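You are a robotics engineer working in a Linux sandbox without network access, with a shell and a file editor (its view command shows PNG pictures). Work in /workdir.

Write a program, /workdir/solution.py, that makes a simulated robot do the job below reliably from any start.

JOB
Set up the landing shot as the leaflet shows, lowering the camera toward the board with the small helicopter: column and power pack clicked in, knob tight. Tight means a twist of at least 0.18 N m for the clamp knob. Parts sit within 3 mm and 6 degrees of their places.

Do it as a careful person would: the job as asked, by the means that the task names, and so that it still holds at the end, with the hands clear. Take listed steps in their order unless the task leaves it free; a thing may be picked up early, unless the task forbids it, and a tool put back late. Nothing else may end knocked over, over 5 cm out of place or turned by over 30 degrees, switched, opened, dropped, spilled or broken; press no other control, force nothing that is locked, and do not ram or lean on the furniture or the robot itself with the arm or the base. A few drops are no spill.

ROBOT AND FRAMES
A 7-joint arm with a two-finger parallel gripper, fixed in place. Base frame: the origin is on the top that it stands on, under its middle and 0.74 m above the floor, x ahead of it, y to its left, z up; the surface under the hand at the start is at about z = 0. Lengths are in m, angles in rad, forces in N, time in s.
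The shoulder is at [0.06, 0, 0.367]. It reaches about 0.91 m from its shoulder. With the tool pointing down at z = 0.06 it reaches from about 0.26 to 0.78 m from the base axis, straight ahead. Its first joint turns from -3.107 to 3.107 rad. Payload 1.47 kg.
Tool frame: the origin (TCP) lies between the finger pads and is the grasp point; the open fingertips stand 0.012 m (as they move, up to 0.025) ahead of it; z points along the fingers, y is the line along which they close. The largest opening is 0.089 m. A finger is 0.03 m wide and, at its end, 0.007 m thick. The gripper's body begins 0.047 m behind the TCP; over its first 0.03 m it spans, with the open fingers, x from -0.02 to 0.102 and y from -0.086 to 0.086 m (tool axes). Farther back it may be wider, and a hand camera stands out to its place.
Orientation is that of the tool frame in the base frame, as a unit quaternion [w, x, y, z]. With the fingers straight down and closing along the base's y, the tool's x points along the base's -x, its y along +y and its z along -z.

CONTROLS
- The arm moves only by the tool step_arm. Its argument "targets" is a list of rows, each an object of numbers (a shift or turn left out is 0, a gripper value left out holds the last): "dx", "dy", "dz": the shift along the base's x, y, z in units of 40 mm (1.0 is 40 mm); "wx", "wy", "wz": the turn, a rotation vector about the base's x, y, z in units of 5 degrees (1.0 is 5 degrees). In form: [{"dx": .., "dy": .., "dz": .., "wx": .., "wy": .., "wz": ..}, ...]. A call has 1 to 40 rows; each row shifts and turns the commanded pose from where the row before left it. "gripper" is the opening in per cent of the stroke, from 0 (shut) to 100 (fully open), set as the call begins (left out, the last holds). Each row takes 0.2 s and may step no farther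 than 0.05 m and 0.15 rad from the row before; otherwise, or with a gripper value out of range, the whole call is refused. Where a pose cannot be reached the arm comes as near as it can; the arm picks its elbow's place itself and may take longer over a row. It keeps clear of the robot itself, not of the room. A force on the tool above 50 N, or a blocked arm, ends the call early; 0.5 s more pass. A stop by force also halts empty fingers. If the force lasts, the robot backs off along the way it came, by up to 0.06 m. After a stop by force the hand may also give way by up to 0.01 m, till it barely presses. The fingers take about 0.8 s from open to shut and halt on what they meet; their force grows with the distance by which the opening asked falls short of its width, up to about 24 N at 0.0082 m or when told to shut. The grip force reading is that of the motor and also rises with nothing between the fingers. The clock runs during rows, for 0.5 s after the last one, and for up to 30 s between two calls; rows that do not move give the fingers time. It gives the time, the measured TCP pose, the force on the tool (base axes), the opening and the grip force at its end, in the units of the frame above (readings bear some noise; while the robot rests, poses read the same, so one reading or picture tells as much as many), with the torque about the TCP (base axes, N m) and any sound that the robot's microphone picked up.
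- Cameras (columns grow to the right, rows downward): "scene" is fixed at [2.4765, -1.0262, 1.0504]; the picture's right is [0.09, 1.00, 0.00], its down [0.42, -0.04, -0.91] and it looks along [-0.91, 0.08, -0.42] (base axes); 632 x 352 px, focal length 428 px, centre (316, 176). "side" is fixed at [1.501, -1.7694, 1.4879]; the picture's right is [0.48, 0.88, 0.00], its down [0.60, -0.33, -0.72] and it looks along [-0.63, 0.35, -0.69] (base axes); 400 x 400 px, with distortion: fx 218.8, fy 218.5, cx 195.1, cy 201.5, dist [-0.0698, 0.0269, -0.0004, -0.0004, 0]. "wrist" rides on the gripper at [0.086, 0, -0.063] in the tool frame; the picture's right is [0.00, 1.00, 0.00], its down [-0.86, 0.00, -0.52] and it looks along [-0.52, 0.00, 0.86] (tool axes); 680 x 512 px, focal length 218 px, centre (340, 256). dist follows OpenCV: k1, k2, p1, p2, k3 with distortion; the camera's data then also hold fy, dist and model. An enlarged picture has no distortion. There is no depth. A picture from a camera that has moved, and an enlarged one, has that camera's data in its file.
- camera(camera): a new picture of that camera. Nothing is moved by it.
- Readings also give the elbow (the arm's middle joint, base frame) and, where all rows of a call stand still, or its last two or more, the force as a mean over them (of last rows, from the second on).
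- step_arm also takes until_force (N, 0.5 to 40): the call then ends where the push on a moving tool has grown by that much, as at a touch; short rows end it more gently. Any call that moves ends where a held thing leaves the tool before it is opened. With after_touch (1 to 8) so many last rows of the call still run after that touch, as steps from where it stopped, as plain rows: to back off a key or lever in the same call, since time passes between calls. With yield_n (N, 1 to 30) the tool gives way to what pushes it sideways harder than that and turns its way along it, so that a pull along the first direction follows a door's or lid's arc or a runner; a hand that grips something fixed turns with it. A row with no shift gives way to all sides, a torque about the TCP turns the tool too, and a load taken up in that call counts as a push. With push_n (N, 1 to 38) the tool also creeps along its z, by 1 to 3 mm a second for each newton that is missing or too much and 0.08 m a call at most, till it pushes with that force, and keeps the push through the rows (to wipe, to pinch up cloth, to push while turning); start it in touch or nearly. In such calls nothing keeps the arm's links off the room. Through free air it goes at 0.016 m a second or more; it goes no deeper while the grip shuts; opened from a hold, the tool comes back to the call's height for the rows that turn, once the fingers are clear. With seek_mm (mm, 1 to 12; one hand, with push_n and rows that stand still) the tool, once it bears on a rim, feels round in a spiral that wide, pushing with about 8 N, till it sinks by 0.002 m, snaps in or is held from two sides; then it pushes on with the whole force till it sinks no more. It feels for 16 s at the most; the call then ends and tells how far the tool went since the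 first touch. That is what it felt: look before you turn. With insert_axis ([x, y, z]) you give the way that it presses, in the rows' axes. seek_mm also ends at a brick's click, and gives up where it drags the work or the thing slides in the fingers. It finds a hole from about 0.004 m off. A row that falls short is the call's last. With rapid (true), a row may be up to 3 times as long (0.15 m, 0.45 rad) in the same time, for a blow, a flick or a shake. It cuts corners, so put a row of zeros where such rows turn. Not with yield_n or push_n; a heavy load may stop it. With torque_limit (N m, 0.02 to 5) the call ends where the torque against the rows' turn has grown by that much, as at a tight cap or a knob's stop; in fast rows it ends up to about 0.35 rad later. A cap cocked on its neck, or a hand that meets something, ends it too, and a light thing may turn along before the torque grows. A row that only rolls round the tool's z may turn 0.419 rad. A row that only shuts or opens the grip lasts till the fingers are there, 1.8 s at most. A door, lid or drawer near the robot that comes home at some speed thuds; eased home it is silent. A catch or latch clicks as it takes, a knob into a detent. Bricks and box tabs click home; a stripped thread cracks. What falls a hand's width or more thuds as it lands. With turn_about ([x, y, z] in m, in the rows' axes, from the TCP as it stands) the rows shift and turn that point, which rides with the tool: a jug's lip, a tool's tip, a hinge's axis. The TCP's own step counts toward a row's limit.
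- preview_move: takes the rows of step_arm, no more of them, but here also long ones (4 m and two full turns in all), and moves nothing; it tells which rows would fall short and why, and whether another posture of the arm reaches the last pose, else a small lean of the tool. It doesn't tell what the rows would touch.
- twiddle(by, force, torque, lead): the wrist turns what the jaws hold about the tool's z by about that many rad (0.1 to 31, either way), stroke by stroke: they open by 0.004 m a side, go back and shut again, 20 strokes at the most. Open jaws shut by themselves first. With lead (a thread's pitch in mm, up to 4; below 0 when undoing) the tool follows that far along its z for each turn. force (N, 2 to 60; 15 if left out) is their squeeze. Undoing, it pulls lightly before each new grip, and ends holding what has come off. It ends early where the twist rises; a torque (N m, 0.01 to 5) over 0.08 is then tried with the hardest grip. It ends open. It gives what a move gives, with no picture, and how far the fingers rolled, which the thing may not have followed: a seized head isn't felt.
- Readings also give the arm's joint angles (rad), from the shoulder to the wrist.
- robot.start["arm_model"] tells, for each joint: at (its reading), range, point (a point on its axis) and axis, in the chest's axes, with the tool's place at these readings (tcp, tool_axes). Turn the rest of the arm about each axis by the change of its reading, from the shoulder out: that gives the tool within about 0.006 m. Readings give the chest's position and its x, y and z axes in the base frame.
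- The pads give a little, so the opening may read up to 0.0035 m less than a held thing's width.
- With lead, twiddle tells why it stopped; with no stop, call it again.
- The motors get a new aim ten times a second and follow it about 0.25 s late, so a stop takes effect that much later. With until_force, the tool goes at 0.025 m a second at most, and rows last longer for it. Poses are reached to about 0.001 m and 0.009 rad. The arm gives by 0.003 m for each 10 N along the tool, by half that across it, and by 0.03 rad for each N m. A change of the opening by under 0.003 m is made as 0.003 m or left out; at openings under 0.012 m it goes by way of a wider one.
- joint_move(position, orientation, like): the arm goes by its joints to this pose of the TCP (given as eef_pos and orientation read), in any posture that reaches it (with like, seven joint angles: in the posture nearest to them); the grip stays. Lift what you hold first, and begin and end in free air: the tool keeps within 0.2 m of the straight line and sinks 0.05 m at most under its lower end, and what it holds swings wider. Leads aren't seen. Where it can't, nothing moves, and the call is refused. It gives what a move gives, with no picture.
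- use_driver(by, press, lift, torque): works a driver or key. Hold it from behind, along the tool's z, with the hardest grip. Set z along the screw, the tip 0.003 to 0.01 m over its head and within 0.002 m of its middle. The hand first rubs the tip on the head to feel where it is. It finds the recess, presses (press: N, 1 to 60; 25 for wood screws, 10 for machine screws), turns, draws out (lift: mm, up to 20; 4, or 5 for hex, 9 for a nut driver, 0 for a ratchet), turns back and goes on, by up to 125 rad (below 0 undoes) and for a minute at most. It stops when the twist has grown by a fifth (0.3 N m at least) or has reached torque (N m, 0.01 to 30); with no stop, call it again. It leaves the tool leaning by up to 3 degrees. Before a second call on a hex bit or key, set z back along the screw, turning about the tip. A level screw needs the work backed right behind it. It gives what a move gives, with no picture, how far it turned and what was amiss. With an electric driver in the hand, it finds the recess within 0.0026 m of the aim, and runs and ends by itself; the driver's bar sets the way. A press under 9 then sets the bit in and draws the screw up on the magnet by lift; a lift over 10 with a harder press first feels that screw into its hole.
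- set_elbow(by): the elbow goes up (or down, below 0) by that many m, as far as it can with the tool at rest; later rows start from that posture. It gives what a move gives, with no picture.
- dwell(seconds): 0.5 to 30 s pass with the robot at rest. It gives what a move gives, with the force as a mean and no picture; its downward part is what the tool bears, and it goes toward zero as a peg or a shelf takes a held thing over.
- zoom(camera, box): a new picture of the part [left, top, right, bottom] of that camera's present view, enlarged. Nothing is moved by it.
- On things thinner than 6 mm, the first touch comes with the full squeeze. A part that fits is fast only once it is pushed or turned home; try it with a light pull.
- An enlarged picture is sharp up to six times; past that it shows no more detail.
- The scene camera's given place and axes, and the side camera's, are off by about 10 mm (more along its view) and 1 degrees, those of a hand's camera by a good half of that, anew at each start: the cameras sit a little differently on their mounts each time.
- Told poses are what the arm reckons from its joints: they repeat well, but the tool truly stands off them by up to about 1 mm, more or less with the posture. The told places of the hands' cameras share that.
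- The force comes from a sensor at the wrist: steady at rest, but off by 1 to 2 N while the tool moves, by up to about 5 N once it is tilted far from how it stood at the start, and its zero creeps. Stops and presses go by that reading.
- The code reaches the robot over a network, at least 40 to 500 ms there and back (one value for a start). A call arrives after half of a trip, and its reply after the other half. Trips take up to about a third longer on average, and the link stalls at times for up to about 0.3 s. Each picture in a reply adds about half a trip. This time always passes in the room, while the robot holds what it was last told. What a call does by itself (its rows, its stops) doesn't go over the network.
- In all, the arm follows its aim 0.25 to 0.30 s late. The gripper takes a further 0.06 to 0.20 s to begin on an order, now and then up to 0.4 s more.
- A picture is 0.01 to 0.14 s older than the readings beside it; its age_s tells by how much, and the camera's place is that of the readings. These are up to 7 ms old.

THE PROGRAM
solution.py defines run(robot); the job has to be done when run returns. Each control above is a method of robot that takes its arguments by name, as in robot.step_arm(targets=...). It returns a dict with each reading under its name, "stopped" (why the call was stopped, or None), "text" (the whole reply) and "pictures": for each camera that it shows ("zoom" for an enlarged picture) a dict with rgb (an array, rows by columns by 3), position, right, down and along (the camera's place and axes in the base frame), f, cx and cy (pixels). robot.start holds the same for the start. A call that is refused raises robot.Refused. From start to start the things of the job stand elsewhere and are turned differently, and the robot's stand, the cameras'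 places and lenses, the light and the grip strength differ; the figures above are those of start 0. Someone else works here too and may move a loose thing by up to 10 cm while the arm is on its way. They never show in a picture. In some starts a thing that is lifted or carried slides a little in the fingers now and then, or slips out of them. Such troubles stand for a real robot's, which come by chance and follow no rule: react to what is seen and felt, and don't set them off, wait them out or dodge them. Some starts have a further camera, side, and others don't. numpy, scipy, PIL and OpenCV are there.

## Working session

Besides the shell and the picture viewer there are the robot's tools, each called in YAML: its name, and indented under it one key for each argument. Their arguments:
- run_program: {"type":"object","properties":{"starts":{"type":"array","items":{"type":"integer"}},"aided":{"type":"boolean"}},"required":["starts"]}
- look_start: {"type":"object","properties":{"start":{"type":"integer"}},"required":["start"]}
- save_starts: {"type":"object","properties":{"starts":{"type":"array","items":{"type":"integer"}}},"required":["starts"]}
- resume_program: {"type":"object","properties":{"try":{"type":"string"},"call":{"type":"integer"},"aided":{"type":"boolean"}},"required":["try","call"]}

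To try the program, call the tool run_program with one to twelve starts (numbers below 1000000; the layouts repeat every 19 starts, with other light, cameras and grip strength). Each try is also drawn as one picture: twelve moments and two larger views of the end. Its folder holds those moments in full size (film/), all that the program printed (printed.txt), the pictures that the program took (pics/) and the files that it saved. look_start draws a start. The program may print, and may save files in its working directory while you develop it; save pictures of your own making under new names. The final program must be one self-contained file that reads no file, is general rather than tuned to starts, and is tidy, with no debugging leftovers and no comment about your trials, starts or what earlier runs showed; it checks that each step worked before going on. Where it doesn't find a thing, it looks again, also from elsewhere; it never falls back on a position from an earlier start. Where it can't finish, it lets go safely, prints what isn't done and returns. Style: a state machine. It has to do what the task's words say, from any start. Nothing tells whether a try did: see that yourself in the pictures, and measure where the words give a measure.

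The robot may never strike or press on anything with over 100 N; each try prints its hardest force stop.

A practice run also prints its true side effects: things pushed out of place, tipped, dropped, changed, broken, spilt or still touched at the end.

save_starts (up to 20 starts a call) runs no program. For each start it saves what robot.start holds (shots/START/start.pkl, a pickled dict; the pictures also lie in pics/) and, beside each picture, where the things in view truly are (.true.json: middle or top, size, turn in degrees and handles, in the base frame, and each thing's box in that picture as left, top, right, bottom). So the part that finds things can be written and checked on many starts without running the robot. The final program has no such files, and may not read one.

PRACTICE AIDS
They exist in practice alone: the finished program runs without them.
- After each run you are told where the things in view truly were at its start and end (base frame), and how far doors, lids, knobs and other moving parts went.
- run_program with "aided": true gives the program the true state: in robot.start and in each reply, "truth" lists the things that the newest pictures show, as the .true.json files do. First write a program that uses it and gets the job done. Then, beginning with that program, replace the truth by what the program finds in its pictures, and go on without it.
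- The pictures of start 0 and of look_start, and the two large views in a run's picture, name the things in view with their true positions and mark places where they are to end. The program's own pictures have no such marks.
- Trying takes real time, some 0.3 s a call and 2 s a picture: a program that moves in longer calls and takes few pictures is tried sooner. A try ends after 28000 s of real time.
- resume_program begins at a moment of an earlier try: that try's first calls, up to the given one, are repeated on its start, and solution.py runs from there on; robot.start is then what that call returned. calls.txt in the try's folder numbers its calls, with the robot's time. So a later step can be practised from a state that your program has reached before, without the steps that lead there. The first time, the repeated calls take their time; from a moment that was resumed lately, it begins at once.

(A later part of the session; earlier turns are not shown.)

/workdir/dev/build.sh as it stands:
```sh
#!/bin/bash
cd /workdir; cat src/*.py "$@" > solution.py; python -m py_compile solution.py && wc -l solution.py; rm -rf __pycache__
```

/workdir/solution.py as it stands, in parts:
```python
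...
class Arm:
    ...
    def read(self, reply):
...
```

```bash
cd /workdir && cat src/55_grasp.py src/60_pilot.py
```

```text
# ------------------------------------------------------------------ grasps
BACK_OFF = shift(0, 0, -0.055)
CARRY_HEIGHT = 0.085
LEAST_SLACK = 0.008
YAWS = np.arange(12) * np.pi / 6


def over(tools, spheres, rise=0., height=CARRY_HEIGHT):
    """The tool poses lifted by rise, and further till what rides on them is at this height."""
    lifted = np.array(tools)
    lifted[..., 2, 3] += np.maximum(rise, height - lowest(lifted, spheres))
    return lifted


def widest_opening(tool, width, boxes):
    """The roomiest opening round a part of this width with which the hand slides clear of the boxes."""
    for slack in (0.022, 0.016, 0.012):
        opening = min(width + slack, STROKE)
        if hand_gaps(tool[None], width, slack, boxes)[0] > 0.0025 and lowest(tool, hand_spheres(opening)) > 0.001:
            return opening
    return width + LEAST_SLACK


def hand_gaps(tools, width, slack, boxes):
    """How clear of the boxes the hand stays as it slides in to these poses with some slack, and shuts."""
    if len(tools) > 1000:
        return np.concatenate([hand_gaps(some, width, slack, boxes) for some in np.array_split(tools, 2)])
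    gap = clearance(carried(tools, hand_spheres(width)), boxes)
    for back in (0, 0.012, 0.03, 0.055):
        live = gap > 0
        spheres = carried(tools[live] @ shift(0, 0, -back), hand_spheres(min(width + slack, STROKE)))
        gap[live] = np.minimum(gap[live], clearance(spheres, boxes))
    return gap


class Grasps:
    """The ways to hold one part, as tool poses in its frame. A family shares a grip and an attitude."""

    def __init__(self, part, planner):
        self.part, self.planner, self.margin = part, planner, 0.0015
        self.shunned, self.used = [], []
        families = [family for grip in part.grips for family in self.families(grip) if len(family[0])]
        self.poses, self.widths, self.cost, self.depth, self.aside = map(np.concatenate, zip(*families))
        self.family = np.repeat(np.arange(len(families)), [len(family[0]) for family in families])
        self.aside += 2.5 * np.maximum(0, 0.5 - unit(apply(self.poses, CAMERA_IN_TOOL[:3, 3]))[:, 2])
        if part is KNOB:
            self.aside[(self.poses[:, 2, 2] > -0.999) | (norm(self.poses[:, :2, 3]) > 1e-4)] = np.inf

    def families(self, grip):
        part, centre, tip = self.part, grip.points.mean((0, 1)), fingertip(grip.width)
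        down = -UP if abs(grip.axis[2]) < 0.99 else np.array([1., 0, 0])
        z = unit(down - (down @ grip.axis) * grip.axis)
        upright = np.column_stack([np.cross(grip.axis, z), grip.axis, z])
        grid = np.array(list(itertools.product(np.arange(-12, 13) * 0.005, [0], np.arange(-24, 33) * 0.002)))
        flips = (0, np.pi) if part.folds == 1 or abs(grip.axis[2]) > 0.99 else (0,)
        hand = hand_spheres(grip.width)[PAD_SPHERES:]
        if part not in BOULDERS:
            hand = np.vstack([hand, hand_spheres(grip.width + 0.005)[:PAD_SPHERES]])
        for lean, flip in itertools.product(np.arange(24) * np.pi / 12, flips):
            R = upright @ turn(0, lean, 0) @ turn(0, 0, flip)
            spots = (grip.points - centre) @ R
            low, high = spots.min((0, 1)) - (0.015, 0, 0), spots.max((0, 1)) + (0.015, 0, 0.033)
            ends = grid[((grid > low) & (grid < high))[:, ::2].all(1)]
            aside, behind = (ends[:, None, None, k] - spots[..., k] for k in (0, 2))
            inside = np.minimum(0.015 - np.abs(aside), np.minimum(behind, 0.033 - behind)).min(2)
            held = np.clip(1 + (inside - grip.margin) / 0.003, 0, 1)
            cover = held.sum(1)
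            good = np.nonzero((cover >= grip.share * cover.max()) & (held.max(1) == 1))[0]
            contact = held[good] @ spots.mean(1) / cover[good, None]
            lever = norm((contact - (part.balance - centre) @ R)[:, ::2])
            cost = (0.8 * (1 - cover[good] / cover.max()) + part.weight * lever / 0.06
                    + 20 * np.abs(contact[:, 0] - ends[good, 0]) + 10 * np.abs(ends[good, 2] - contact[:, 2] - 0.012))
            poses = np.tile(frame(R), (len(good), 1, 1))
            poses[:, :3, 3] = centre + (ends[good] - (0, 0, tip)) @ R.T
            rows = [np.nonzero(ends[good, 2] == depth)[0] for depth in np.unique(ends[good, 2])]
            order = np.unique([row[k] for row in rows for k in (0, cost[row].argmin(), len(row) // 2, -1)])
            order = order[clearance(carried(poses[order], hand), part.boxes) > 0.002]
            off_axis = norm((centre + contact[order] @ R.T)[:, :2]) * (part.bearer is not None)
            makeshift = inside[good[order]].max(1) < grip.firm
            yield (poses[order], np.full(len(order), grip.width), cost[order] + grip.cost + 1.5 * makeshift,
                   ends[good[order], 2], np.where(makeshift, np.inf, 25 * off_axis))

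    def only(self, pose, width):
        """The one grasp that the hand has."""
        hold = copy.copy(self)
        hold.poses, hold.widths, hold.margin, hold.shunned = pose[None], np.array([width]), 0., []
        hold.cost, hold.depth, hold.aside, hold.family = np.zeros((4, 1), int)
        return hold

    def over_table(self, poses, rows=slice(None)):
        """Tool poses (grasp, pose) for the part at these poses, and their costs with only the table in the way."""
        tools, widths = poses @ self.poses[rows, None], self.widths[rows, None]
        lean = np.arccos(np.clip(-tools[..., 2, 2], -1, 1))
        cost = np.where(lean < 1.62, 0.7 * lean ** 2 + 2 * np.abs(tools[..., 2, 1]), np.inf)
        for width in np.unique(widths):
            live = np.nonzero((lean < 1.62) & (widths == width))
            height = np.minimum(*(lowest(tools[live], hand_spheres(width + slack)) for slack in (0, 0.02)))
            cost[live] += np.where(height > 0.8 * self.margin, np.maximum(0, 0.5 - height / 0.006), np.inf)
        return tools, cost

    def rate(self, poses, boxes, rise, wanted=True):
        """The cost of each wanted grasp (rows) with the part at each pose (columns); infinite where the hand
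        or the arm can't slide in, shut and lift the part by rise."""
        rows = np.nonzero(np.broadcast_to(wanted, len(self.poses)))[0]
        tools, cost = self.over_table(poses, rows)
        for width in np.unique(self.widths[rows]):
            i, j = np.nonzero(np.isfinite(cost) & (self.widths[rows, None] == width))
            gap = hand_gaps(tools[i, j], width, LEAST_SLACK, boxes)
            cost[i, j] += np.where(gap > self.margin, 1.5 * np.maximum(0, 1 - gap / 0.009) ** 2, np.inf)
        i, j = np.nonzero(np.isfinite(cost))
        tools, cost, i = tools[i, j], cost[i, j], rows[i]
        costs = np.full((len(self.poses), len(poses)), np.inf)
        if len(i):
            group = np.unique(self.family[i] * len(poses) + j, return_inverse=True)[1]
            order = np.lexsort((self.depth[i], group))
            first = np.searchsorted(group[order], np.arange(group.max() + 1))
            shallow, deep = order[first], order[np.r_[first[1:], len(order)] - 1]
            strain = self.postures(tools[deep], boxes, rise)[1][group]
            shallow = shallow[np.isinf(strain[shallow])]
            if len(shallow):
                strain[shallow] = self.postures(tools[shallow], boxes, rise)[1]
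            for T in self.shunned:
                like = np.abs(tools[:, :3, :3] - T[:3, :3]).max((1, 2)) < 0.3
                cost += 1.5 * (like & (norm(tools[:, :3, 3] - T[:3, 3]) < 0.06))
            costs[i, j] = cost + strain
        return costs

    def postures(self, tools, boxes, rise, order=1, near=None):
        """Postures and costs for sliding in to these tool poses and lifting, or in the opposite order."""
        backed, hand = tools @ BACK_OFF, hand_spheres(0.05)
        track = [over(backed, hand), backed, tools, over(tools, hand, rise)]
        return self.planner.postures(np.stack(track[::order], 1), boxes, near)

    def ways_down(self):
        """Poses in which to let go of the part on the table, from each of which it settles in one of its stances;
        for each that stance's index, and for each grasp (rows) and pose (columns) the best twin and its cost."""
        part, poses, settles, twins, costs = self.part, [], [], [], []
        for k, stance in enumerate(part.stances):
            for way, tilt in [(0, 0), *itertools.product(np.arange(8) * np.pi / 4, (0.3, 0.55))]:
                axis = turn(0, 0, way)[:, 0]
                if not tilt or part.rights_itself(turn(*(tilt + 0.1) * axis) @ stance[:3, :3], stance):
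                    poses.append(part.set_on_table(turn(*tilt * axis) @ stance[:3, :3]))
                    cost = self.over_table(poses[-1] @ part.twins)[1]
                    settles.append(k)
                    twins.append(cost.argmin(1).astype(np.int8))
                    costs.append((cost.min(1) + 5 * tilt).astype(np.float32))
        return poses, np.array(settles), np.transpose(twins), np.transpose(costs)

    def least_cost(self, scene, *gone):
        """The cost of the easiest grasp of the part where it lies, if some other parts were gone."""
        part = self.part
        return (self.rate(scene.parts[part] @ part.twins, scene.boxes(part, *gone), 0.06).min(1) + self.cost).min()

    def plan(self, scene, to_table=False, regrasp=1.6):
        """The best grasp of the part, as its index and the part's twin that it is for, and the pose on the
        table at which to set the part down, if it is to go there or can't well be taken straight home."""
        part, then = self.part, scene.at_turn_of(self.part) if to_table else scene
        here, boxes = scene.parts[part], scene.boxes(part)
        pick = self.rate(here @ part.twins, boxes, 0.06)
        finish = self.rate(then.home(part) @ part.twins, then.boxes(part), part.depth + 0.03, np.isfinite(self.aside))
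        finish = finish.min(1) + self.aside
        _, settles, _, down = self.ways_down
        settled, after = np.searchsorted(settles, settles), self.cost + finish
        risk = 0.6 * (settles > 0) + 0.1 * settles
        for way in self.used:
            risk += 0.4 * (np.arange(len(settles)) == way) + 0.6 * (settles == settles[way]) * (settles > 0)
        for _ in range(3):
            by_table = down + np.float32(regrasp + risk + (down + np.float32(after)[:, None]).min(0)[settled])
            after = self.cost + np.minimum(finish, by_table.min(1))
        onward = np.column_stack([by_table, np.float32(finish + (np.inf if to_table else 0))])
        spots, in_the_way = scene.free_spots(part, here[:3, 3]), boxes + then.boxes(part) * to_table
        for attempt in itertools.count():
            total = pick.min(1) + self.cost + onward.min(1)
            best = total.argmin()
            if np.isinf(total[best]):
                raise Trouble(f'no way to grasp the {part.name}')
            twin, way = pick[best].argmin(), onward[best].argmin()
            family = np.nonzero(self.family == self.family[best])[0]
            tools = here @ part.twins[twin] @ self.poses[family]
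            for farther in (0, 0.004):
                tools[:, :2, 3] += farther * unit(tools[:, :2, 3])
                pick[family[np.isinf(self.postures(tools, boxes, 0.06)[1])], twin] = np.inf
            if np.isfinite(pick[best, twin]):
                if way == len(settles):
                    return best, part.twins[twin], None
                stage = self.stage(best, way, settled[way], after, in_the_way, spots)
                if stage is not None:
                    self.used.append(way)
                    return best, part.twins[twin], stage
                onward[family if attempt < 20 else slice(None), way] = np.inf

    def stage(self, grasp, way, settled, after, boxes, spots):
        """Where the part is best let go from a grasp in one of the ways down, to be taken anew once it has settled."""
        (rests, _, twin_for, down), twins, best = self.ways_down, self.part.twins, (np.inf, None)
        useful = down[:, settled] + after < (down[:, settled] + after).min() + 0.7
        for rank, spot in enumerate(spots):
            places = np.array([flat(*spot[:2], yaw) for yaw in YAWS])
            poses = places @ rests[way] @ twins[twin_for[grasp, way]]
            put = self.rate(poses, boxes, 0.06, np.arange(len(after)) == grasp)[grasp]
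            take = [self.rate(places @ rests[settled] @ twins[k], boxes, 0.06, useful & (twin_for[:, settled] == k))
                    for k in np.unique(twin_for[useful, settled])]
            body = clearance(carried(poses, self.part.spheres), boxes)
            cost = put + (np.min(take, 0) + after[:, None]).min(0) + 0.2 * rank
            cost += np.where(body > 0.012, -10 * body, np.inf)
            if cost.min() < best[0]:
                best = (cost.min(), poses[cost.argmin()])
        return best[1]


# --------------------------------------------------------------- the scene
class Scene:
    """What is known of the table, and the floor above which the hand is safe from what is not known."""

    def __init__(self):
        self.board = self.leaflet = None
        self.parts, self.lost_at, self.floor = {}, {}, 0.29
        self.done, self.fast, self.unsure = set(), set(), set()
        self.spots = np.array([(x, y, 0.) for x in np.arange(-0.8, 0.8, 0.025) for y in np.arange(-0.8, 0.8, 0.025)])
        self.is_table = np.zeros(len(self.spots), bool)

    def boxes(self, *but):
        boxes = list(STAND_BOXES)
        if self.board is not None:
            boxes += placed(self.board, BOARD_BOXES + WALL_BOXES)
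            if self.leaflet is None:
                boxes += placed(self.board, [box(640, 300, 0, 280, 0, 270)])
        if self.leaflet is not None:
            boxes += placed(self.leaflet, LEAFLET_BOXES)
        return boxes + [b for part, T in self.parts.items() if part not in but for b in placed(T, part.boxes)]

    def bodies(self, but=None):
        fixed = [(STAND, np.eye(4)), (BOARD, self.board), (LEAFLET, self.leaflet)]
        loose = [(part.shape, T) for part, T in self.parts.items() if part is not but]
        return [(shape, T) for shape, T in fixed + loose if T is not None]

    def home(self, part):
        """Where the leaflet puts a part, going by where its bearer is."""
        return levelled((self.board if part.bearer is None else self.parts[part.bearer]) @ part.seat)

    def at_turn_of(self, part):
        """The scene as it will be once the parts before this one are in their places."""
        scene = copy.copy(self)
        scene.parts = dict(self.parts)
        for earlier in PARTS[:PARTS.index(part)]:
            scene.parts[earlier] = scene.home(earlier)
        return scene

    def ground_under(self, points):
        """The spots on the board or the table under points."""
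        on_board = np.abs(apply(inv(self.board), points)[..., :2]) < BOARD_BOXES[0][1][:2] - 0.004
        return points * (1, 1, 0) + GROUND / 1000 * UP * on_board.all(-1, keepdims=True)

    def is_taken(self, point):
        """Whether a point lies within a known part, the robot's stand or the leaflet."""
        boxes = STAND_BOXES + [b for part, T in self.parts.items() for b in placed(T, part.boxes)]
        boxes += [] if self.leaflet is None else placed(self.leaflet, LEAFLET_BOXES[:1])
        return clearance(np.array([[*point, 0.]]), boxes) < 0.002

    def lose(self, part):
        if part not in self.fast:
            self.lost_at[part] = apply(self.parts.pop(part), part.shape.middle)
            self.done.discard(part)
            self.unsure.discard(part)

    def missing(self):
        return [part for part in PARTS if part not in self.parts]

    def map_table(self, view):
        uv = view.project(self.spots)
        seen = view.contains(uv)
        self.is_table[seen] |= view.colours['table'][tuple(uv[seen].astype(int).T[::-1])]

    def free_spots(self, part, near):
        """Roomy places on the table for a part, within easy reach and not far from near, the best first."""
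        outside, edges = self.spots[~self.is_table], ConvexHull(self.spots[self.is_table, :2]).equations
        to_edge = -(self.spots[:, :2] @ edges[:, :2].T + edges[:, 2]).max(1)
        inland = to_edge > 0.04 + norm(part.shape.v - part.balance).max()
        spots = np.array([spot for spot in self.spots[inland & (np.abs(norm(self.spots) - 0.48) < 0.17)]
                          if norm(outside - spot).min() > 0.045]).reshape(-1, 3)
        ball = np.column_stack([spots + (0, 0, 0.02), np.full(len(spots), part.shape.radius + 0.03)])
        cost = -40 * clearance(ball[:, None], self.boxes(part)) + 4 * np.abs(norm(spots) - 0.48) + norm(spots - near)
        best = []
        for spot in spots[np.argsort(cost)]:
            if all(norm(spot - other) > 0.09 for other in best):
                best.append(spot)
        return best[:4]


# ------------------------------------------------------------ moving about
ATTITUDES = np.array([frame(turn(lean * np.cos(way), lean * np.sin(way), 0) @ turn(0, 0, yaw) @ turn(0, np.pi, 0))
                      for lean in (0, 0.3, 0.6, 0.9) for way in np.arange(8 if lean else 1) * np.pi / 4
                      for yaw in YAWS])


class Pilot:
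    """Takes the hand, and what it holds, through the free space of the scene."""

    def __init__(self, robot, scene):
        self.arm, self.planner, self.scene = Arm(robot), Planner(robot.start), scene
        self.held = self.in_hand = self.anchor = self.support = self.sag = self.grip = None
        self.handled = set()

    def load(self):
        """Spheres round the hand and what it holds, also where that may sag to."""
        down, sags = -self.arm.pose[2, :3], () if self.held is None else {0, self.sag}
        held = [carried(shift(*sag * down) @ self.in_hand, self.held.spheres) for sag in sags]
        return np.vstack([hand_spheres(self.arm.width), *held])

    def travel(self, T, q):
        """Go by the joints to the pose T in a posture like q, in legs short enough to run as planned."""
        kin = self.planner.kin
        q = kin.inverse(T, q)[0][0]
        legs = self.planner.route(self.arm.q, q, self.scene.boxes(), self.load(), self.scene.floor, self.is_holding())
        here = self.arm.q
        while legs:
            way = kin.forward(np.linspace(here, legs[0], 11))[0]
            path = way[:, :3, 3]
            if (norm(path - np.linspace(path[0], path[-1], 11)).max() < 0.1
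                    and path[:, 2].min() > min(path[0, 2], path[-1, 2]) - 0.03):
                try:
                    self.arm.swing_to(way[-1] if len(legs) > 1 else T, legs[0])
                    here = legs.pop(0)
                    continue
                except Refusal:
                    if np.abs(legs[0] - here).max() < 0.1:
                        raise
            legs.insert(0, (here + legs[0]) / 2)

    def face(self, point, distance, slant, unlike=()):
        """Bring the camera to see the point from about this far and this far off the vertical,
        with the hand turned otherwise than in the poses unlike."""
        boxes = self.scene.boxes()
        for scale in (1, 1.25, 1.6, 2.2):
            poses = ATTITUDES.copy()
            aim = apply(self.arm.mount, scale * distance * unit(np.array([0, -0.3, 1])))
            poses[:, :3, 3] = point - poses[:, :3, :3] @ aim
            rays = unit(apply(poses, self.arm.mount[:3, 3]) - point)
            cost = 2 * np.abs(np.arccos(rays[:, 2]) - slant)
            for T in unlike:
                cost += 0.6 * np.maximum(0, 1.4 - Rot.from_matrix(poses[:, :3, :3] @ T[:3, :3].T).magnitude())
                cost += 1.5 * np.maximum(0, 0.45 - norm(poses[:, 2, :3] - T[2, :3]))
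            sight = point + rays[:, None] * np.linspace(0.05, scale * distance, 12)[:, None]
            cost += 2 * (clearance(np.dstack([sight, np.full(sight.shape[:2], 0.01)]), boxes) < 0)
            load = self.load()
            free = (clearance(carried(poses, load), boxes) > 0.025) & (lowest(poses, load) > self.scene.floor)
            if free.any():
                q, strain = self.planner.postures(poses[free, None], boxes, self.arm.q)
                best = np.argmin(strain + cost[free])
                if strain[best] + cost[free][best] < 1.5 * scale:
                    return self.travel(poses[free][best], q[best])
        raise Trouble('no place to look from')

    def above(self, T, rise=0., height=CARRY_HEIGHT):
        """The tool pose lifted by rise and to this height, or to where it has most room if something is overhead."""
        way = np.linspace(T, over(T, self.load(), rise, height), 20)
        gaps = clearance(carried(way, self.load()), self.scene.boxes())
        blocked = np.nonzero(gaps < np.minimum(0, np.maximum.accumulate(gaps) - 0.004))[0]
        return way[gaps[:blocked[0]].argmax() if len(blocked) else -1]

    def rise(self, least=0.):
        """Go straight up to carrying height."""
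        top = self.above(self.arm.aim, least)
        if top[2, 3] > self.arm.aim[2, 3] + 0.002:
            self.arm.go_to(top, 0.012)

    def slide_to(self, T):
        """Move the open hand in to a pose, minding any touch."""
        if not self.arm.move_to(T, 0.005, until_force=5) and not self.arm.move_to(T, 0.002, until_force=5):
            if norm(T[:3, 3] - self.arm.pose[:3, 3]) > 0.003:
                raise Trouble('the hand met something')

    def take(self, part, width, makeshift):
        """Shut the fingers on a part that should be this wide between them."""
        self.arm.set_opening(0)
        self.handled.add(part)
        if abs(self.arm.width + 0.0005 - width) > 0.004:
            self.arm.set_opening(max(width, self.arm.width) + LEAST_SLACK)
            raise Trouble(f'the fingers missed the {part.name}')
        self.held, self.in_hand = part, inv(self.arm.pose) @ self.scene.parts.pop(part)
        lever = self.arm.pose[:2, :3] @ (apply(self.in_hand, part.balance) - (0, 0, fingertip(width) - 0.008))
        self.anchor, self.support, self.sag, self.grip = self.in_hand, 0., 1.5 * norm(lever) * makeshift, self.arm.width

    def is_holding(self):
        return self.held is not None and self.arm.width > 0.004

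    def has_lost_grip(self):
        """Whether the fingers have shut further than they can on the faces that they took."""
        return self.grip - self.arm.width > (0.01 if self.held in BOULDERS else 0.004)

    def lift_out(self):
        """Raise the held part clear of whatever is under it."""
        for _ in range(5):
            self.rise(0.012)
            if clearance(carried(self.arm.pose, self.load()), self.scene.boxes()) > 0.01:
                break

    def back_out(self):
        """Draw the empty hand back if it is among things, and rise."""
        hand = carried(self.arm.pose, self.load())
        if min(clearance(hand, self.scene.boxes()), lowest(np.eye(4), hand) - 0.03) < 0.015:
            self.arm.move_to(self.arm.aim @ BACK_OFF, 0.008, until_force=15)
        self.rise()

    def lower(self, level, force):
        """Take the tool down toward a level till it meets this force; gives how far above the level it stays."""
        arm = self.arm
        arm.move_by(-(arm.aim[2, 3] - level + 0.005) * UP, step=0.002, until_force=force)
        return arm.pose[2, 3] - level

    def release(self, T):
        """Let go of the held part at the pose T, slide back from it and rise."""
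        arm, part = self.arm, self.held
        arm.set_opening(widest_opening(arm.pose, arm.width + 0.0015, self.scene.boxes()))
        self.scene.parts[part], self.held = T, None
        arm.go_to(arm.aim @ BACK_OFF, 0.008)
        self.rise()

    def let_down(self):
        """Lower the held part till it rests on something, and leave it there."""
        arm = self.arm
        self.lower(arm.aim[2, 3] - lowest(arm.aim, hand_spheres(arm.width)) + 0.008, 3)
        self.release(arm.pose @ self.in_hand)
```

```bash
cd /workdir && cat src/70_spotter.py; sed -n 1,200p src/90_job.py
```

```text
# ----------------------------------------------------------- keeping track
LIKELY, POSSIBLE = 0.45, 0.33
# How far a held part may stray, in the tool's axes: with its faces flat on the pads, or held by points and edges
FLAT_HOLD, POINT_HOLD = (0.0007, 0.0004, 0.0007, 0.006, 0.015, 0.006), (0.001, 0.001, 0.0005, 0.015, 0.015, 0.08)
FLAT_SLIDE, POINT_SLIDE = (0.006, 0.0004, 0.006, 0.01, 0.2, 0.01), (0.006, 0.002, 0.006, 0.1, 0.2, 0.1)
SLIDES = [(x, 0, z, 0, angle, 0) for x, z in ((0, 0), (0, 0.008), (0.008, 0.004), (-0.008, 0.004))
          for angle in (0, 0.15, -0.15, 0.3, -0.3)]
SWINGS = [(0, 0, z, 0, way * angle, 0) for z in (0, 0.008) for way in (1, -1) for angle in np.arange(0.45, 1.6, 0.15)]
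NUDGES = [shift(0.002 * x, 0.002 * y, 0) for x, y in ((1, 0), (0, 1), (-1, 0), (0, -1))]


class Spotter:
    """Keeps the scene, and the pose of what the hand holds, true to what the hand camera sees."""

    def __init__(self, pilot):
        self.pilot, self.arm, self.scene = pilot, pilot.arm, pilot.scene

    def scan(self, thorough=False):
        """From one wide picture, forget the parts that have left their places and look for the missing ones."""
        scene, view = self.scene, self.arm.look()
        scene.map_table(view)
        for part, T in list(scene.parts.items()):
            if has_left(part, T, view, scene.bodies(part)):
                scene.lose(part)
        for colour in dict.fromkeys(part.colour for part in scene.missing()):
            for spot in list(strangers(view, scene.bodies(), colour))[:5]:
                wanted = [part for part in scene.missing() if part.colour == colour]
                if wanted and not scene.is_taken(spot + 0.015 * UP):
                    self.identify(wanted, scene.ground_under(spot), thorough)

    def identify(self, parts, spot, thorough):
        """Enter in the scene the one of these parts that lies near a spot, if any does."""
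        scene, found = self.scene, []
        view = self.arm.look(spot[None] + 0.02 * UP, max(part.shape.radius for part in parts) + 0.045)
        for part in parts:
            any_way = thorough or part in self.pilot.handled
            stances = part.rests if any_way else part.stances[:2 if part in (COLUMN, PACK) else 1]
            reach = 0.065 if part.shape.radius > 0.04 else 0.035
            T, rated = locate(part, [view], scene, spot, reach, stances, any_way)
            if rated > (POSSIBLE if any_way else LIKELY) and not scene.is_taken(apply(T, part.balance)):
                found.append((rated, part, T, any_way))
        if found:
            _, part, T, any_way = max(found, key=lambda entry: entry[0])
            scene.parts[part] = T
            if any_way:
                scene.unsure.add(part)

    def relocate(self, part, views, stances=()):
        """Measure a part anew where it was last seen, or forget it if it isn't about there."""
        scene, old = self.scene, self.scene.parts[part]
        spot = scene.ground_under(apply(old, part.balance))
        T, rated = locate(part, views, scene, spot, 0.02, [shift(*-spot) @ old, *stances], bool(stances),
                          [] if stances else [old])
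        if rated > LIKELY or rated > POSSIBLE and (stances or part.is_near(T, old)):
            scene.parts[part] = part.turned_like(T, old)
        else:
            scene.lose(part)

    def examine(self):
        """Measure the parts that may lie any way round, from three sides."""
        while self.scene.unsure:
            part, views = self.scene.unsure.pop(), []
            middle = apply(self.scene.parts[part], part.shape.middle)
            for _ in range(3):
                self.pilot.face(middle, 0.2, 0.55, [view.tool for view in views])
                views.append(self.arm.look(middle[None], part.shape.radius + 0.03))
            self.relocate(part, views, part.rests)

    def measure_held(self, view):
        """Find how the held part sits between the fingers: near where it was gripped, unless it has slid."""
        pilot, tool = self.pilot, self.arm.pose
        if pilot.has_lost_grip():
            raise Trouble(f'the {pilot.held.name} has slipped')
        part, gripped, pivot = pilot.held, tool @ pilot.anchor, tool @ shift(0, 0, 0.008)
        firm, loose = POINT_HOLD if part in BOULDERS else FLAT_HOLD, POINT_SLIDE if part in SCENERY else FLAT_SLIDE

        def fitted(guess, sigma):
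            return fit(part.shape, guess, [view], sigma, 0.005, self.scene.bodies(), pivot)

        T, support = fitted(gripped, firm)
        for slides in (SLIDES if support < max(0.55, pilot.support - 0.06) else SLIDES[:1], SWINGS):
            guesses = [pivot @ twist(np.array(slide)) @ inv(pivot) @ gripped for slide in slides]
            slid, better = best_fit(fitted(guess, loose) for guess in guesses)
            if better > support + (0.12 if slides is SWINGS else 0.04):
                T, support, pilot.anchor = slid, better, inv(tool) @ part.turned_like(slid, gripped)
            if support > 0.5:
                break
        if support < 0.4:
            raise Trouble(f'the {part.name} does not show in the hand')
        pilot.in_hand, pilot.support = inv(tool) @ part.turned_like(T, gripped), support

    def measure_seat(self, part, view, held=()):
        """Where a part's home appears in a view, or None if its bearer doesn't show."""
        scene, bearer, home = self.scene, part.bearer, self.scene.home(part)
        shape, T = (BOARD_CLOSE, scene.board) if bearer is None else (bearer.shape, scene.parts[bearer])
        others = [body for body in scene.bodies(bearer) if body[0] is not BOARD] + list(held)
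        tilt, yaw = {BRACKET: (0.01, 0.02), CAMERA: (0.01, 0.03), COLUMN: (0.002, 0.01)}.get(bearer, (0.002, 0.003))
        sigma = np.array([0.002, 0.002, 0.0005, tilt, tilt, yaw])
        mouth = shift(*home[:3, 3] + part.depth * UP)
        seen, support = fit(shape, T, [view], sigma, 0.004, others, mouth)
        for nudge in NUDGES if 0 < support < 0.6 else ():
            other, better = fit(shape, T @ nudge, [view], sigma, 0.002, others, mouth)
            if better > support + 0.06:
                seen, support = other, better
        return levelled(seen @ part.seat) if support > 0.48 else None

    def measure_placed(self, parts, point, distance, sides):
        """Look at placed parts from several sides and enter where they are, forgetting those that don't show."""
        scene, tried, views = self.scene, [], {part: [] for part in parts}
        homes = {part: scene.home(part) for part in parts}
        for _ in range(sides):
            self.pilot.face(point, distance, 0.65, tried)
            tried.append(self.arm.pose)
            for part in parts:
                view = self.arm.look(apply(scene.parts[part], part.shape.v), 0.022)
                seat = self.measure_seat(part, view)
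                if seat is not None:
                    view.pose = shift(*(homes[part] - seat)[:3, 3]) @ view.pose
                views[part].append(view)
        for part in parts:
            old, sigma = scene.parts[part], np.array([0.004, 0.004, 0.002, 0.03, 0.03, 0.15])
            T, support = fit(part.shape, old, views[part], sigma, 0.006, scene.bodies(part))
            scene.parts[part] = part.turned_like(T if support > LIKELY else old, homes[part])
            if support <= LIKELY:
                scene.lose(part)


# ----------------------------------------------------------------- the job
LOOKOUTS = [(0.25, -0.1), (0, -0.25), (-0.25, -0.1), (0, 0), (0.33, 0.1), (-0.33, 0.1), (0.3, -0.3), (-0.3, -0.3)]
SEARCH_HEIGHT = 0.18
HOVER = 0.008
SEATED = 0.003
PROUD = {COLUMN: 0.001, KNOB: 0.007, PACK: 0.0035}  # how high these rest till they are made fast
KNOB_TORQUE = 0.26
PUSHES = (8, 11, 14, 17, 20, 23, 26, 29, 32, 36)
SHIFT_TOLERANCE, TURN_TOLERANCE = 0.003, np.radians(6)
MOST_ATTEMPTS, MOST_TRIES, MOST_TROUBLES = 3, 12, 30


class Job:
    """The state machine: each state does one step, checks it and gives the next state."""

    def __init__(self, robot):
        self.robot, self.scene = robot, Scene()
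        self.pilot = Pilot(robot, self.scene)
        self.arm, self.spotter = self.pilot.arm, Spotter(self.pilot)
        self.grasps = {part: Grasps(part, self.pilot.planner) for part in PARTS}
        self.tries, self.attempts, self.troubles, self.clicks = collections.Counter(), 0, 0, 0
        self.part = self.grasp = self.width = self.stage = self.goal = None

    def run(self, state):
        while state is not None:
            try:
                state = state()
            except Exception as trouble:
                print(f'{state.__name__}: {trouble}')
                self.troubles += 1
                state = (None if state == self.give_up else
                         self.recover if self.troubles < MOST_TROUBLES else self.give_up)
        missing = [part.name for part in PARTS if part not in self.scene.done]
        print('Not done: ' + ', '.join(missing) if missing else 'The landing shot is set up.')

    # Getting to know the table
    def find_board(self):
        arm, tried = self.arm, []
        view = arm.look()
        for way in (0, 0.8, -0.8, 1.6, -1.6, 0.4, -0.4, None):
            spot, self.scene.board = find_board(view)
            if self.scene.board is not None:
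                self.scene.floor = SEARCH_HEIGHT
                return self.calibrate
            if way is not None:
                self.pilot.face(apply(flat(0, 0, way), (0.48, 0, 0)) if spot is None else spot, 0.45, 0.3, tried[-2:])
                tried.append(arm.pose)
                view = arm.look()
        raise Trouble('the board does not show')

    def calibrate(self):
        arm, scene, tried, views, seen = self.arm, self.scene, [], [], []
        for _ in range(10):
            self.pilot.face(scene.board[:3, 3], 0.3, 0.45, tried[-4:])
            tried.append(arm.pose)
            view = arm.look(apply(scene.board, BOARD.v), 0.03)
            T = place_board(view, scene.board[:3, 3] * (1, 1, 0))
            if T is not None:
                views.append(view)
                seen.append(fit(BOARD, T, [view], np.array([0.02] * 3 + [0.03] * 3), 0.003)[0])
            if len(views) >= 5:
                mount, board, miss = calibrate(views[-5:], seen[-5:], scene.board)
                if miss < 0.0015:
                    arm.mount, scene.board = mount, board
                    return self.find_leaflet
        raise Trouble('the views of the board disagree')

    def find_leaflet(self):
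        """Find where the leaflet stands, so as to keep clear of it."""
        scene, tried, fits = self.scene, [], []
        for needed in (0.62, 0.62, 0.55, 0.45):
            self.pilot.face(apply(scene.board, (0, 0.2, 0.12)), 0.36, 0.8, tried[-1:])
            tried.append(self.arm.pose)
            fits += fit_leaflet(self.arm.look(), scene.board)
            pose, support = best_fit(fits)
            if support > needed:
                scene.leaflet = pose
                return self.survey
        raise Trouble('the leaflet does not show')

    def survey(self):
        """Look over the table till every part is found, first where the lost ones were last."""
        scene, tried = self.scene, {}
        scene.floor = SEARCH_HEIGHT
        lost = [part for part in scene.missing() if part in scene.lost_at]
        places = [scene.lost_at[part] * (1, 1, 0) for part in lost]
        places += [apply(scene.board, (*lookout, 0)) for lookout in LOOKOUTS]
        for thorough, (k, place) in itertools.product((False, True), enumerate(places)):
            if scene.missing():
                try:
                    self.pilot.face(place, 0.42, 0.2 + 0.3 * thorough, tried.get(k, ()))
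                except Trouble:
                    continue
                tried[k] = [self.arm.pose]
                self.spotter.scan(thorough)
                if k < len(lost) and lost[k] in scene.missing():
                    self.spotter.identify([lost[k]], scene.ground_under(place), thorough)
                self.spotter.examine()
        part = self.next_part()
        if part in scene.missing():
            print(f'The {part.name} does not show.')
            self.tries[part] += 4
            return self.survey if self.tries[part] <= MOST_TRIES else self.give_up
        scene.floor = CARRY_HEIGHT
        return self.choose

    def next_part(self):
        return next((part for part in PARTS if part not in self.scene.done), None)

    # Fetching a part
    def choose(self):
        """Plan how to take the next part."""
        scene, self.grasp = self.scene, None
        self.spotter.examine()
        self.part = part = self.next_part()
        if part is None:
            return self.inspect
        if part not in scene.parts:
            return self.survey
        later = [other for other in PARTS[PARTS.index(part) + 1:] if other in set(scene.parts) - scene.done]
        if np.isinf(self.grasps[part].least_cost(scene)):
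            self.part = part = next(filter(self.is_in_the_way, later), part)
        elif part not in SCENERY and not self.tries[part]:
            self.part = part = next(filter(self.is_hemmed_in, later), part)
        self.tries[part] += 1
        if self.tries[part] > MOST_TRIES:
            return self.give_up
        may_be_upside_down = part is PACK and self.is_home(part, 1)
        self.grasp, twin, self.stage = self.grasps[part].plan(scene, may_be_upside_down or part is not self.next_part())
        scene.parts[part], self.width = scene.parts[part] @ twin, self.grasps[part].widths[self.grasp]
        return self.approach

    def is_hemmed_in(self, part):
        """Whether a later part should be moved now, as the rig would be in the way of getting it."""
        scene, cost = self.scene, self.grasps[part].least_cost
        return self.tries[part] < 4 and cost(scene.at_turn_of(part)) > cost(scene) + 1

    def is_in_the_way(self, part):
        """Whether a later part keeps the hand from the one that is due."""
        return np.isfinite(self.grasps[self.part].least_cost(self.scene, part))

    def grasp_pose(self):
        return self.scene.parts[self.part] @ self.grasps[self.part].poses[self.grasp]

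    def has_moved(self, planned):
        """Look at the part again; tells whether it is gone, or too far from where the plan had it."""
        part, scene = self.part, self.scene
        if part in scene.parts:
            self.spotter.relocate(part, [self.arm.look(apply(scene.parts[part], part.shape.v), 0.02)])
        if part not in scene.parts or part in scene.unsure:
            self.grasps[part].shunned += [planned] * (self.tries[part] > 2)
            return True
        tool = self.grasp_pose()
        return (norm(tool[:3, 3] - planned[:3, 3]) > 0.012 or norm(rotation_between(tool, planned)) > 0.2
                or hand_gaps(tool[None], self.width, LEAST_SLACK, scene.boxes(part))[0] < -0.001)

    def approach(self):
        """Go over the part and see that it and its neighbours are still there."""
        part, scene, tool = self.part, self.scene, self.grasp_pose()
        q, cost = self.grasps[part].postures(tool[None], scene.boxes(part), 0.06, near=self.arm.q)
        if np.isinf(cost[0]):
            raise Trouble(f'the {part.name} is out of reach')
        height = max(CARRY_HEIGHT, apply(scene.parts[part], part.shape.v)[:, 2].max() + 0.012)
        self.arm.set_opening(self.width + 0.022)
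        self.pilot.travel(self.pilot.above(tool @ BACK_OFF, 0, height), q[0])
        self.spotter.scan()
        return self.choose if self.has_moved(tool) else self.pick

    def pick(self):
        """Slide in round the part, grip it and lift it, unless it only needs turning in its seat."""
        arm, pilot, part, tool = self.arm, self.pilot, self.part, self.grasp_pose()
        arm.set_opening(widest_opening(tool, self.width, self.scene.boxes(part)))
        arm.go_to(tool @ BACK_OFF)
        if self.has_moved(tool):
            pilot.rise()
            return self.choose
        tool = self.grasp_pose()
        if not arm.can_move_to(tool):
            raise Trouble(f'the {part.name} is out of reach')
        arm.go_to(tool @ BACK_OFF)
        pilot.slide_to(tool)
        seated, self.attempts, self.clicks = part is CAMERA and self.is_home(part, np.inf), 0, arm.clicks
        pilot.take(part, self.width, np.isinf(self.grasps[part].aside[self.grasp]))
        if seated:
            self.goal = part.turned_like(self.scene.home(part), arm.pose @ pilot.in_hand)
            return self.true_up
        pilot.rise(0.03)
        return self.carry

    # Putting it in its place
    def carry(self):
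        """Bring the part over its home, or over a place on the table where it can be taken anew."""
        pilot, part, scene = self.pilot, self.part, self.scene
        self.attempts += 1
        self.spotter.measure_held(self.look_at_held())
        hold = self.grasps[part].only(inv(pilot.in_hand), self.width)
        for at_home, goals in self.destinations():
            rise = (part.depth if at_home else 0.03) + 0.03
```

```bash
cd /workdir && sed -n 200,410p src/90_job.py
```

```text
            rise = (part.depth if at_home else 0.03) + 0.03
            cost = hold.rate(goals, scene.boxes(), rise)[0]
            if not at_home:
                cost[clearance(carried(goals, part.spheres), scene.boxes()) < 0.008] = np.inf
            if np.isfinite(cost).any():
                goals = goals[cost < cost.min() + 0.3]
                q, cost = hold.postures(goals @ hold.poses[0], scene.boxes(), rise, -1, self.arm.q)
                if np.isfinite(cost).any():
                    self.goal = goals[cost.argmin()]
                    pilot.travel(pilot.above(self.goal @ hold.poses[0], rise), q[cost.argmin()])
                    return self.align if at_home else self.set_down
        raise Trouble(f'there is no place for the {part.name} as it is held')

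    def destinations(self):
        """Sets of poses for the held part, the most wanted first, and whether they are its home."""
        part, scene = self.part, self.scene
        if self.stage is not None:
            yield False, self.stage[None]
        elif part is self.next_part() and self.attempts <= MOST_ATTEMPTS:
            yield True, scene.home(part) @ part.twins
        spots = scene.free_spots(part, self.arm.pose[:3, 3] * (1, 1, 0))
        for gap, stance in itertools.product((0, 0.004, 0.008), part.stances if spots else ()):
            yield False, np.array([flat(*spot[:2], yaw, gap) @ stance @ twin for spot in spots
                                   for yaw in YAWS for twin in part.twins])

    def look_at_held(self, *more):
        return self.arm.look(np.vstack([apply(self.arm.pose @ self.pilot.in_hand, self.part.shape.v), *more]))

    def set_down(self):
        """Stand the part on the table."""
        pilot = self.pilot
        self.spotter.measure_held(self.look_at_held())
        tool = self.goal @ inv(pilot.in_hand)
        self.arm.go_to(shift(0, 0, 0.03) @ tool, until_force=10)
        if pilot.lower(tool[2, 3], 3) > 0.012:
            self.stage = None
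            raise Trouble(f'something is under the {self.part.name}')
        pilot.release(shift(0, 0, -apply(self.goal, self.part.hull)[:, 2].min()) @ self.goal)
        self.scene.unsure.add(self.part)
        return self.choose

    def align(self):
        """Hover over the seat, and line the part up with it by pictures that show both."""
        arm, pilot, part = self.arm, self.pilot, self.part
        for slack in (1, 1, 1.5, 2):
            view = self.look_at_held(apply(self.goal, circle(0.03, part.depth, n=8)))
            self.spotter.measure_held(view)
            seat = self.spotter.measure_seat(part, view, [(part.shape, arm.pose @ pilot.in_hand)])
            self.goal = self.goal if seat is None else part.turned_like(seat, self.goal)
            tool = self.goal @ inv(pilot.in_hand)
            if hand_gaps(tool[None], self.width, LEAST_SLACK, self.scene.boxes())[0] < -0.001:
                raise Trouble(f'the {part.name} has slid in the fingers')
            tool[2, 3] += part.depth + HOVER
            off = max(norm(tool[:3, 3] - arm.aim[:3, 3]) / 0.002, norm(rotation_between(tool, arm.aim)) / 0.03)
            arm.go_to(tool, 0.008, until_force=10)
            if off < slack:
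                return self.seat
        raise Trouble(f'the {part.name} does not hold still')

    def seat(self):
        """Feel the part down into its seat, and round for the hole if it bears on the rim."""
        arm, pilot, part = self.arm, self.pilot, self.part
        level = (self.goal @ inv(pilot.in_hand))[2, 3] + PROUD.get(part, 0)
        left = pilot.lower(level, 3 if part in SCENERY else 5)
        touched = left > -0.004
        if touched and not self.has_snapped() and (part is PACK or left > SEATED and part not in SCENERY):
            arm.step([{}] * 3, push_n=8, seek_mm=3, insert_axis=[0, 0, -1])
            left = arm.pose[2, 3] - level
        if not (self.has_snapped() or touched and left < SEATED + 0.002 * (part in SCENERY) and pilot.is_holding()):
            raise Trouble(f'the {part.name} does not find its seat')
        return {KNOB: self.tighten, CAMERA: self.true_up, PACK: self.true_up}.get(part, self.release)

    def has_snapped(self):
        """Whether the part has been heard to click in since it was taken."""
        return self.part in (COLUMN, PACK) and self.arm.clicks > self.clicks

    def true_up(self):
        """Turn the held part into line where it sits, as nothing keeps the camera from turning in the lamp."""
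        T = self.arm.aim @ self.pilot.in_hand
        self.arm.go_to(T @ flat(0, 0, rotation_between(T, self.goal)[2]) @ inv(self.pilot.in_hand))
        return self.release

    def tighten(self):
        """Screw the knob down till it is tight."""
        arm = self.arm
        for _ in range(5):
            arm.read(arm.call('twiddle', by=20, force=15, torque=KNOB_TORQUE, lead=1.25))
            if arm.stopped:
                break
        tight = 'rose to the torque' in str(arm.stopped)
        self.pilot.release(self.goal)
        if not tight:
            raise Trouble('the knob does not get tight')
        return self.check

    def release(self):
        self.pilot.release(self.goal)
        return self.press if self.part in (COLUMN, PACK) and not self.has_snapped() else self.check

    def press(self):
        """Press the part home with the shut fingertips till it snaps in."""
        arm, pilot, part, scene = self.arm, self.pilot, self.part, self.scene
        top = apply(self.goal, (0, 0, part.shape.v[:, 2].max() + fingertip(0)))
        tools = np.array([frame(self.goal[:3, :3] @ turn(0, 0, yaw) @ turn(0, np.pi, 0), top)
                          for yaw in np.arange(8) * np.pi / 4])
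        q, cost = self.grasps[part].postures(tools, scene.boxes(), 0, near=arm.q)
        gap = clearance(carried(tools, hand_spheres(0)[PAD_SPHERES:]), scene.boxes(part))
        cost += np.where(gap > 0.004, 2 * np.maximum(0, 1 - gap / 0.03), np.inf)
        if np.isinf(cost.min()):
            raise Trouble(f'the top of the {part.name} is out of reach')
        tool = tools[cost.argmin()]
        pilot.travel(tool @ BACK_OFF, q[cost.argmin()])
        arm.set_opening(0)
        arm.go_to(shift(0, 0, 0.012) @ tool)
        if -0.0025 < pilot.lower(tool[2, 3] + PROUD[part], 4) < 0.005:
            for force in PUSHES:
                if not self.has_snapped() and norm((arm.pose - tool)[:2, 3]) < 0.0055:
                    arm.step([{}] * 8, push_n=force)
        arm.go_to(tool @ BACK_OFF, 0.008)
        if not self.has_snapped():
            raise Trouble(f'the {part.name} did not snap in')
        return self.check

    # Checking
    def is_home(self, part, share):
        """Whether a part was seen at its home: within this share of the tolerances where it is free to stray."""
        scene = self.scene
        if part not in scene.parts or part.bearer not in (None, *scene.parts):
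            return False
        home = scene.home(part)
        T = part.turned_like(scene.parts[part], home)
        shifted = norm(T[:3, 3] - home[:3, 3]) / SHIFT_TOLERANCE
        turned_off = norm(rotation_between(T, home)) / TURN_TOLERANCE
        if part in SCENERY:
            return max(shifted, turned_off) < share
        return (part in scene.fast or max(shifted, turned_off) < 1.5) and (part is not CAMERA or turned_off < share)

    def check(self):
        """See that the part sits as it should, and well within the tolerances."""
        part, scene = self.part, self.scene
        parts = [BRACKET, KNOB] if part is KNOB else [part]
        if part in PROUD:
            scene.fast.update(PARTS[len(SCENERY):PARTS.index(part) + 1])
        self.spotter.measure_placed(parts, apply(self.goal, part.shape.middle), 0.2, 2)
        if self.is_home(part, 0.6 if self.tries[part] < 6 else 0.9):
            scene.done.add(part)
        return self.choose

    def inspect(self):
        """With the hand clear, see that nothing has been disturbed."""
        scene = self.scene
        self.spotter.measure_placed(PARTS, apply(scene.board, (0, -0.02, 0.1)), 0.32, 3)
        scene.done = {part for part in PARTS if self.is_home(part, 0.8 if self.tries[part] < 6 else 1)}
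        return None if self.next_part() is None else self.choose

    # Trouble
    def recover(self):
        """Get clear of things, then go on with what the hand holds, or look again."""
        arm, pilot, scene, part = self.arm, self.pilot, self.scene, self.part
        arm.rest()
        if scene.board is None or arm.mount is CAMERA_IN_TOOL:
            return self.find_board
        if scene.leaflet is None:
            return self.find_leaflet
        if pilot.held is not None and self.has_snapped():
            return self.release
        if pilot.is_holding():
            astray = pilot.has_lost_grip() or self.attempts > MOST_ATTEMPTS + 1
            pilot.sag = part.shape.radius if astray else pilot.sag
            pilot.lift_out()
            return self.unload if astray else self.carry
        if pilot.held is not None:
            scene.lost_at[part], pilot.held = apply(arm.pose @ pilot.in_hand, part.balance), None
        elif part in scene.parts and part not in scene.fast | scene.done:
            scene.unsure.add(part)
            if self.grasp is not None:
                self.grasps[part].shunned.append(self.grasp_pose())
        pilot.back_out()
        return self.survey

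    def unload(self):
        """Take a part that has gone astray in the fingers to a free place, put it down and look for it anew."""
        arm, pilot, scene = self.arm, self.pilot, self.scene
        spots = scene.free_spots(self.part, arm.pose[:3, 3] * (1, 1, 0))
        tools = np.array([flat(*spot[:2], yaw) @ frame(arm.pose[:3, :3]) for spot in spots for yaw in YAWS])
        high, low = over(tools, pilot.load()), over(tools, hand_spheres(arm.width), height=0.01)
        q, cost = pilot.planner.postures(np.stack([high, low], 1), scene.boxes(), arm.q)
        cost += 40 * (0.05 - clearance(carried(low, pilot.load() + (0, 0, 0, 0.01)), scene.boxes()))
        if np.isfinite(cost.min()):
            pilot.travel(high[cost.argmin()], q[cost.argmin()])
        pilot.let_down()
        scene.lose(self.part)
        return self.survey

    def give_up(self):
        """Let go of what the hand holds, and get clear."""
        if self.pilot.is_holding():
            self.pilot.let_down()
        self.pilot.back_out()


def run(robot):
    job = Job(robot)
    job.run(job.find_board)
```

```bash
cd /workdir && dev/build.sh && python - <<'E'
import ast,re,collections
src=open('solution.py').read()
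t=ast.parse(src)
defs=set()
for n in ast.walk(t):
    if isinstance(n,(ast.FunctionDef,ast.ClassDef)): defs.add(n.name)
    if isinstance(n,ast.Name) and isinstance(n.ctx,ast.Store): defs.add(n.id)
    if isinstance(n,ast.Attribute) and isinstance(n.ctx,ast.Store): defs.add(n.attr)
loads=collections.Counter()
for n in ast.walk(t):
    if isinstance(n,ast.Name) and isinstance(n.ctx,ast.Load): loads[n.id]+=1
    if isinstance(n,ast.Attribute) and isinstance(n.ctx,ast.Load): loads[n.attr]+=1
print('unused:',[d for d in defs if not loads[d]])
# unused args / locals
for f in ast.walk(t):
    if isinstance(f,ast.FunctionDef):
        used={n.id for n in ast.walk(f) if isinstance(n,ast.Name) and isinstance(n.ctx,ast.Load)}
        st={n.id for n in ast.walk(f) if isinstance(n,ast.Name) and isinstance(n.ctx,ast.Store)}|{a.arg for a in f.args.args}
        u=[x for x in st-used if x not in('_','self')]
        if u: print(f.name,u)
print(re.findall(r'open\(|pickle|truth|imwrite',src))
E
grep -n "self.robot" solution.py; ps aux | grep -c python; free -g
```

```text
2055 solution.py
unused: ['_', '__init__']
[]
1015:        self.robot, self.mount, self.tone, self.clicks = robot, CAMERA_IN_TOOL, None, 0
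1030:            return getattr(self.robot, control)(**arguments)
1031:        except self.robot.Refused as refusal:
1671:        self.robot, self.scene = robot, Scene()
2
               total        used        free      shared  buff/cache   available
Mem:               3           0           3           0           0           3
Swap:              0           0           0
```

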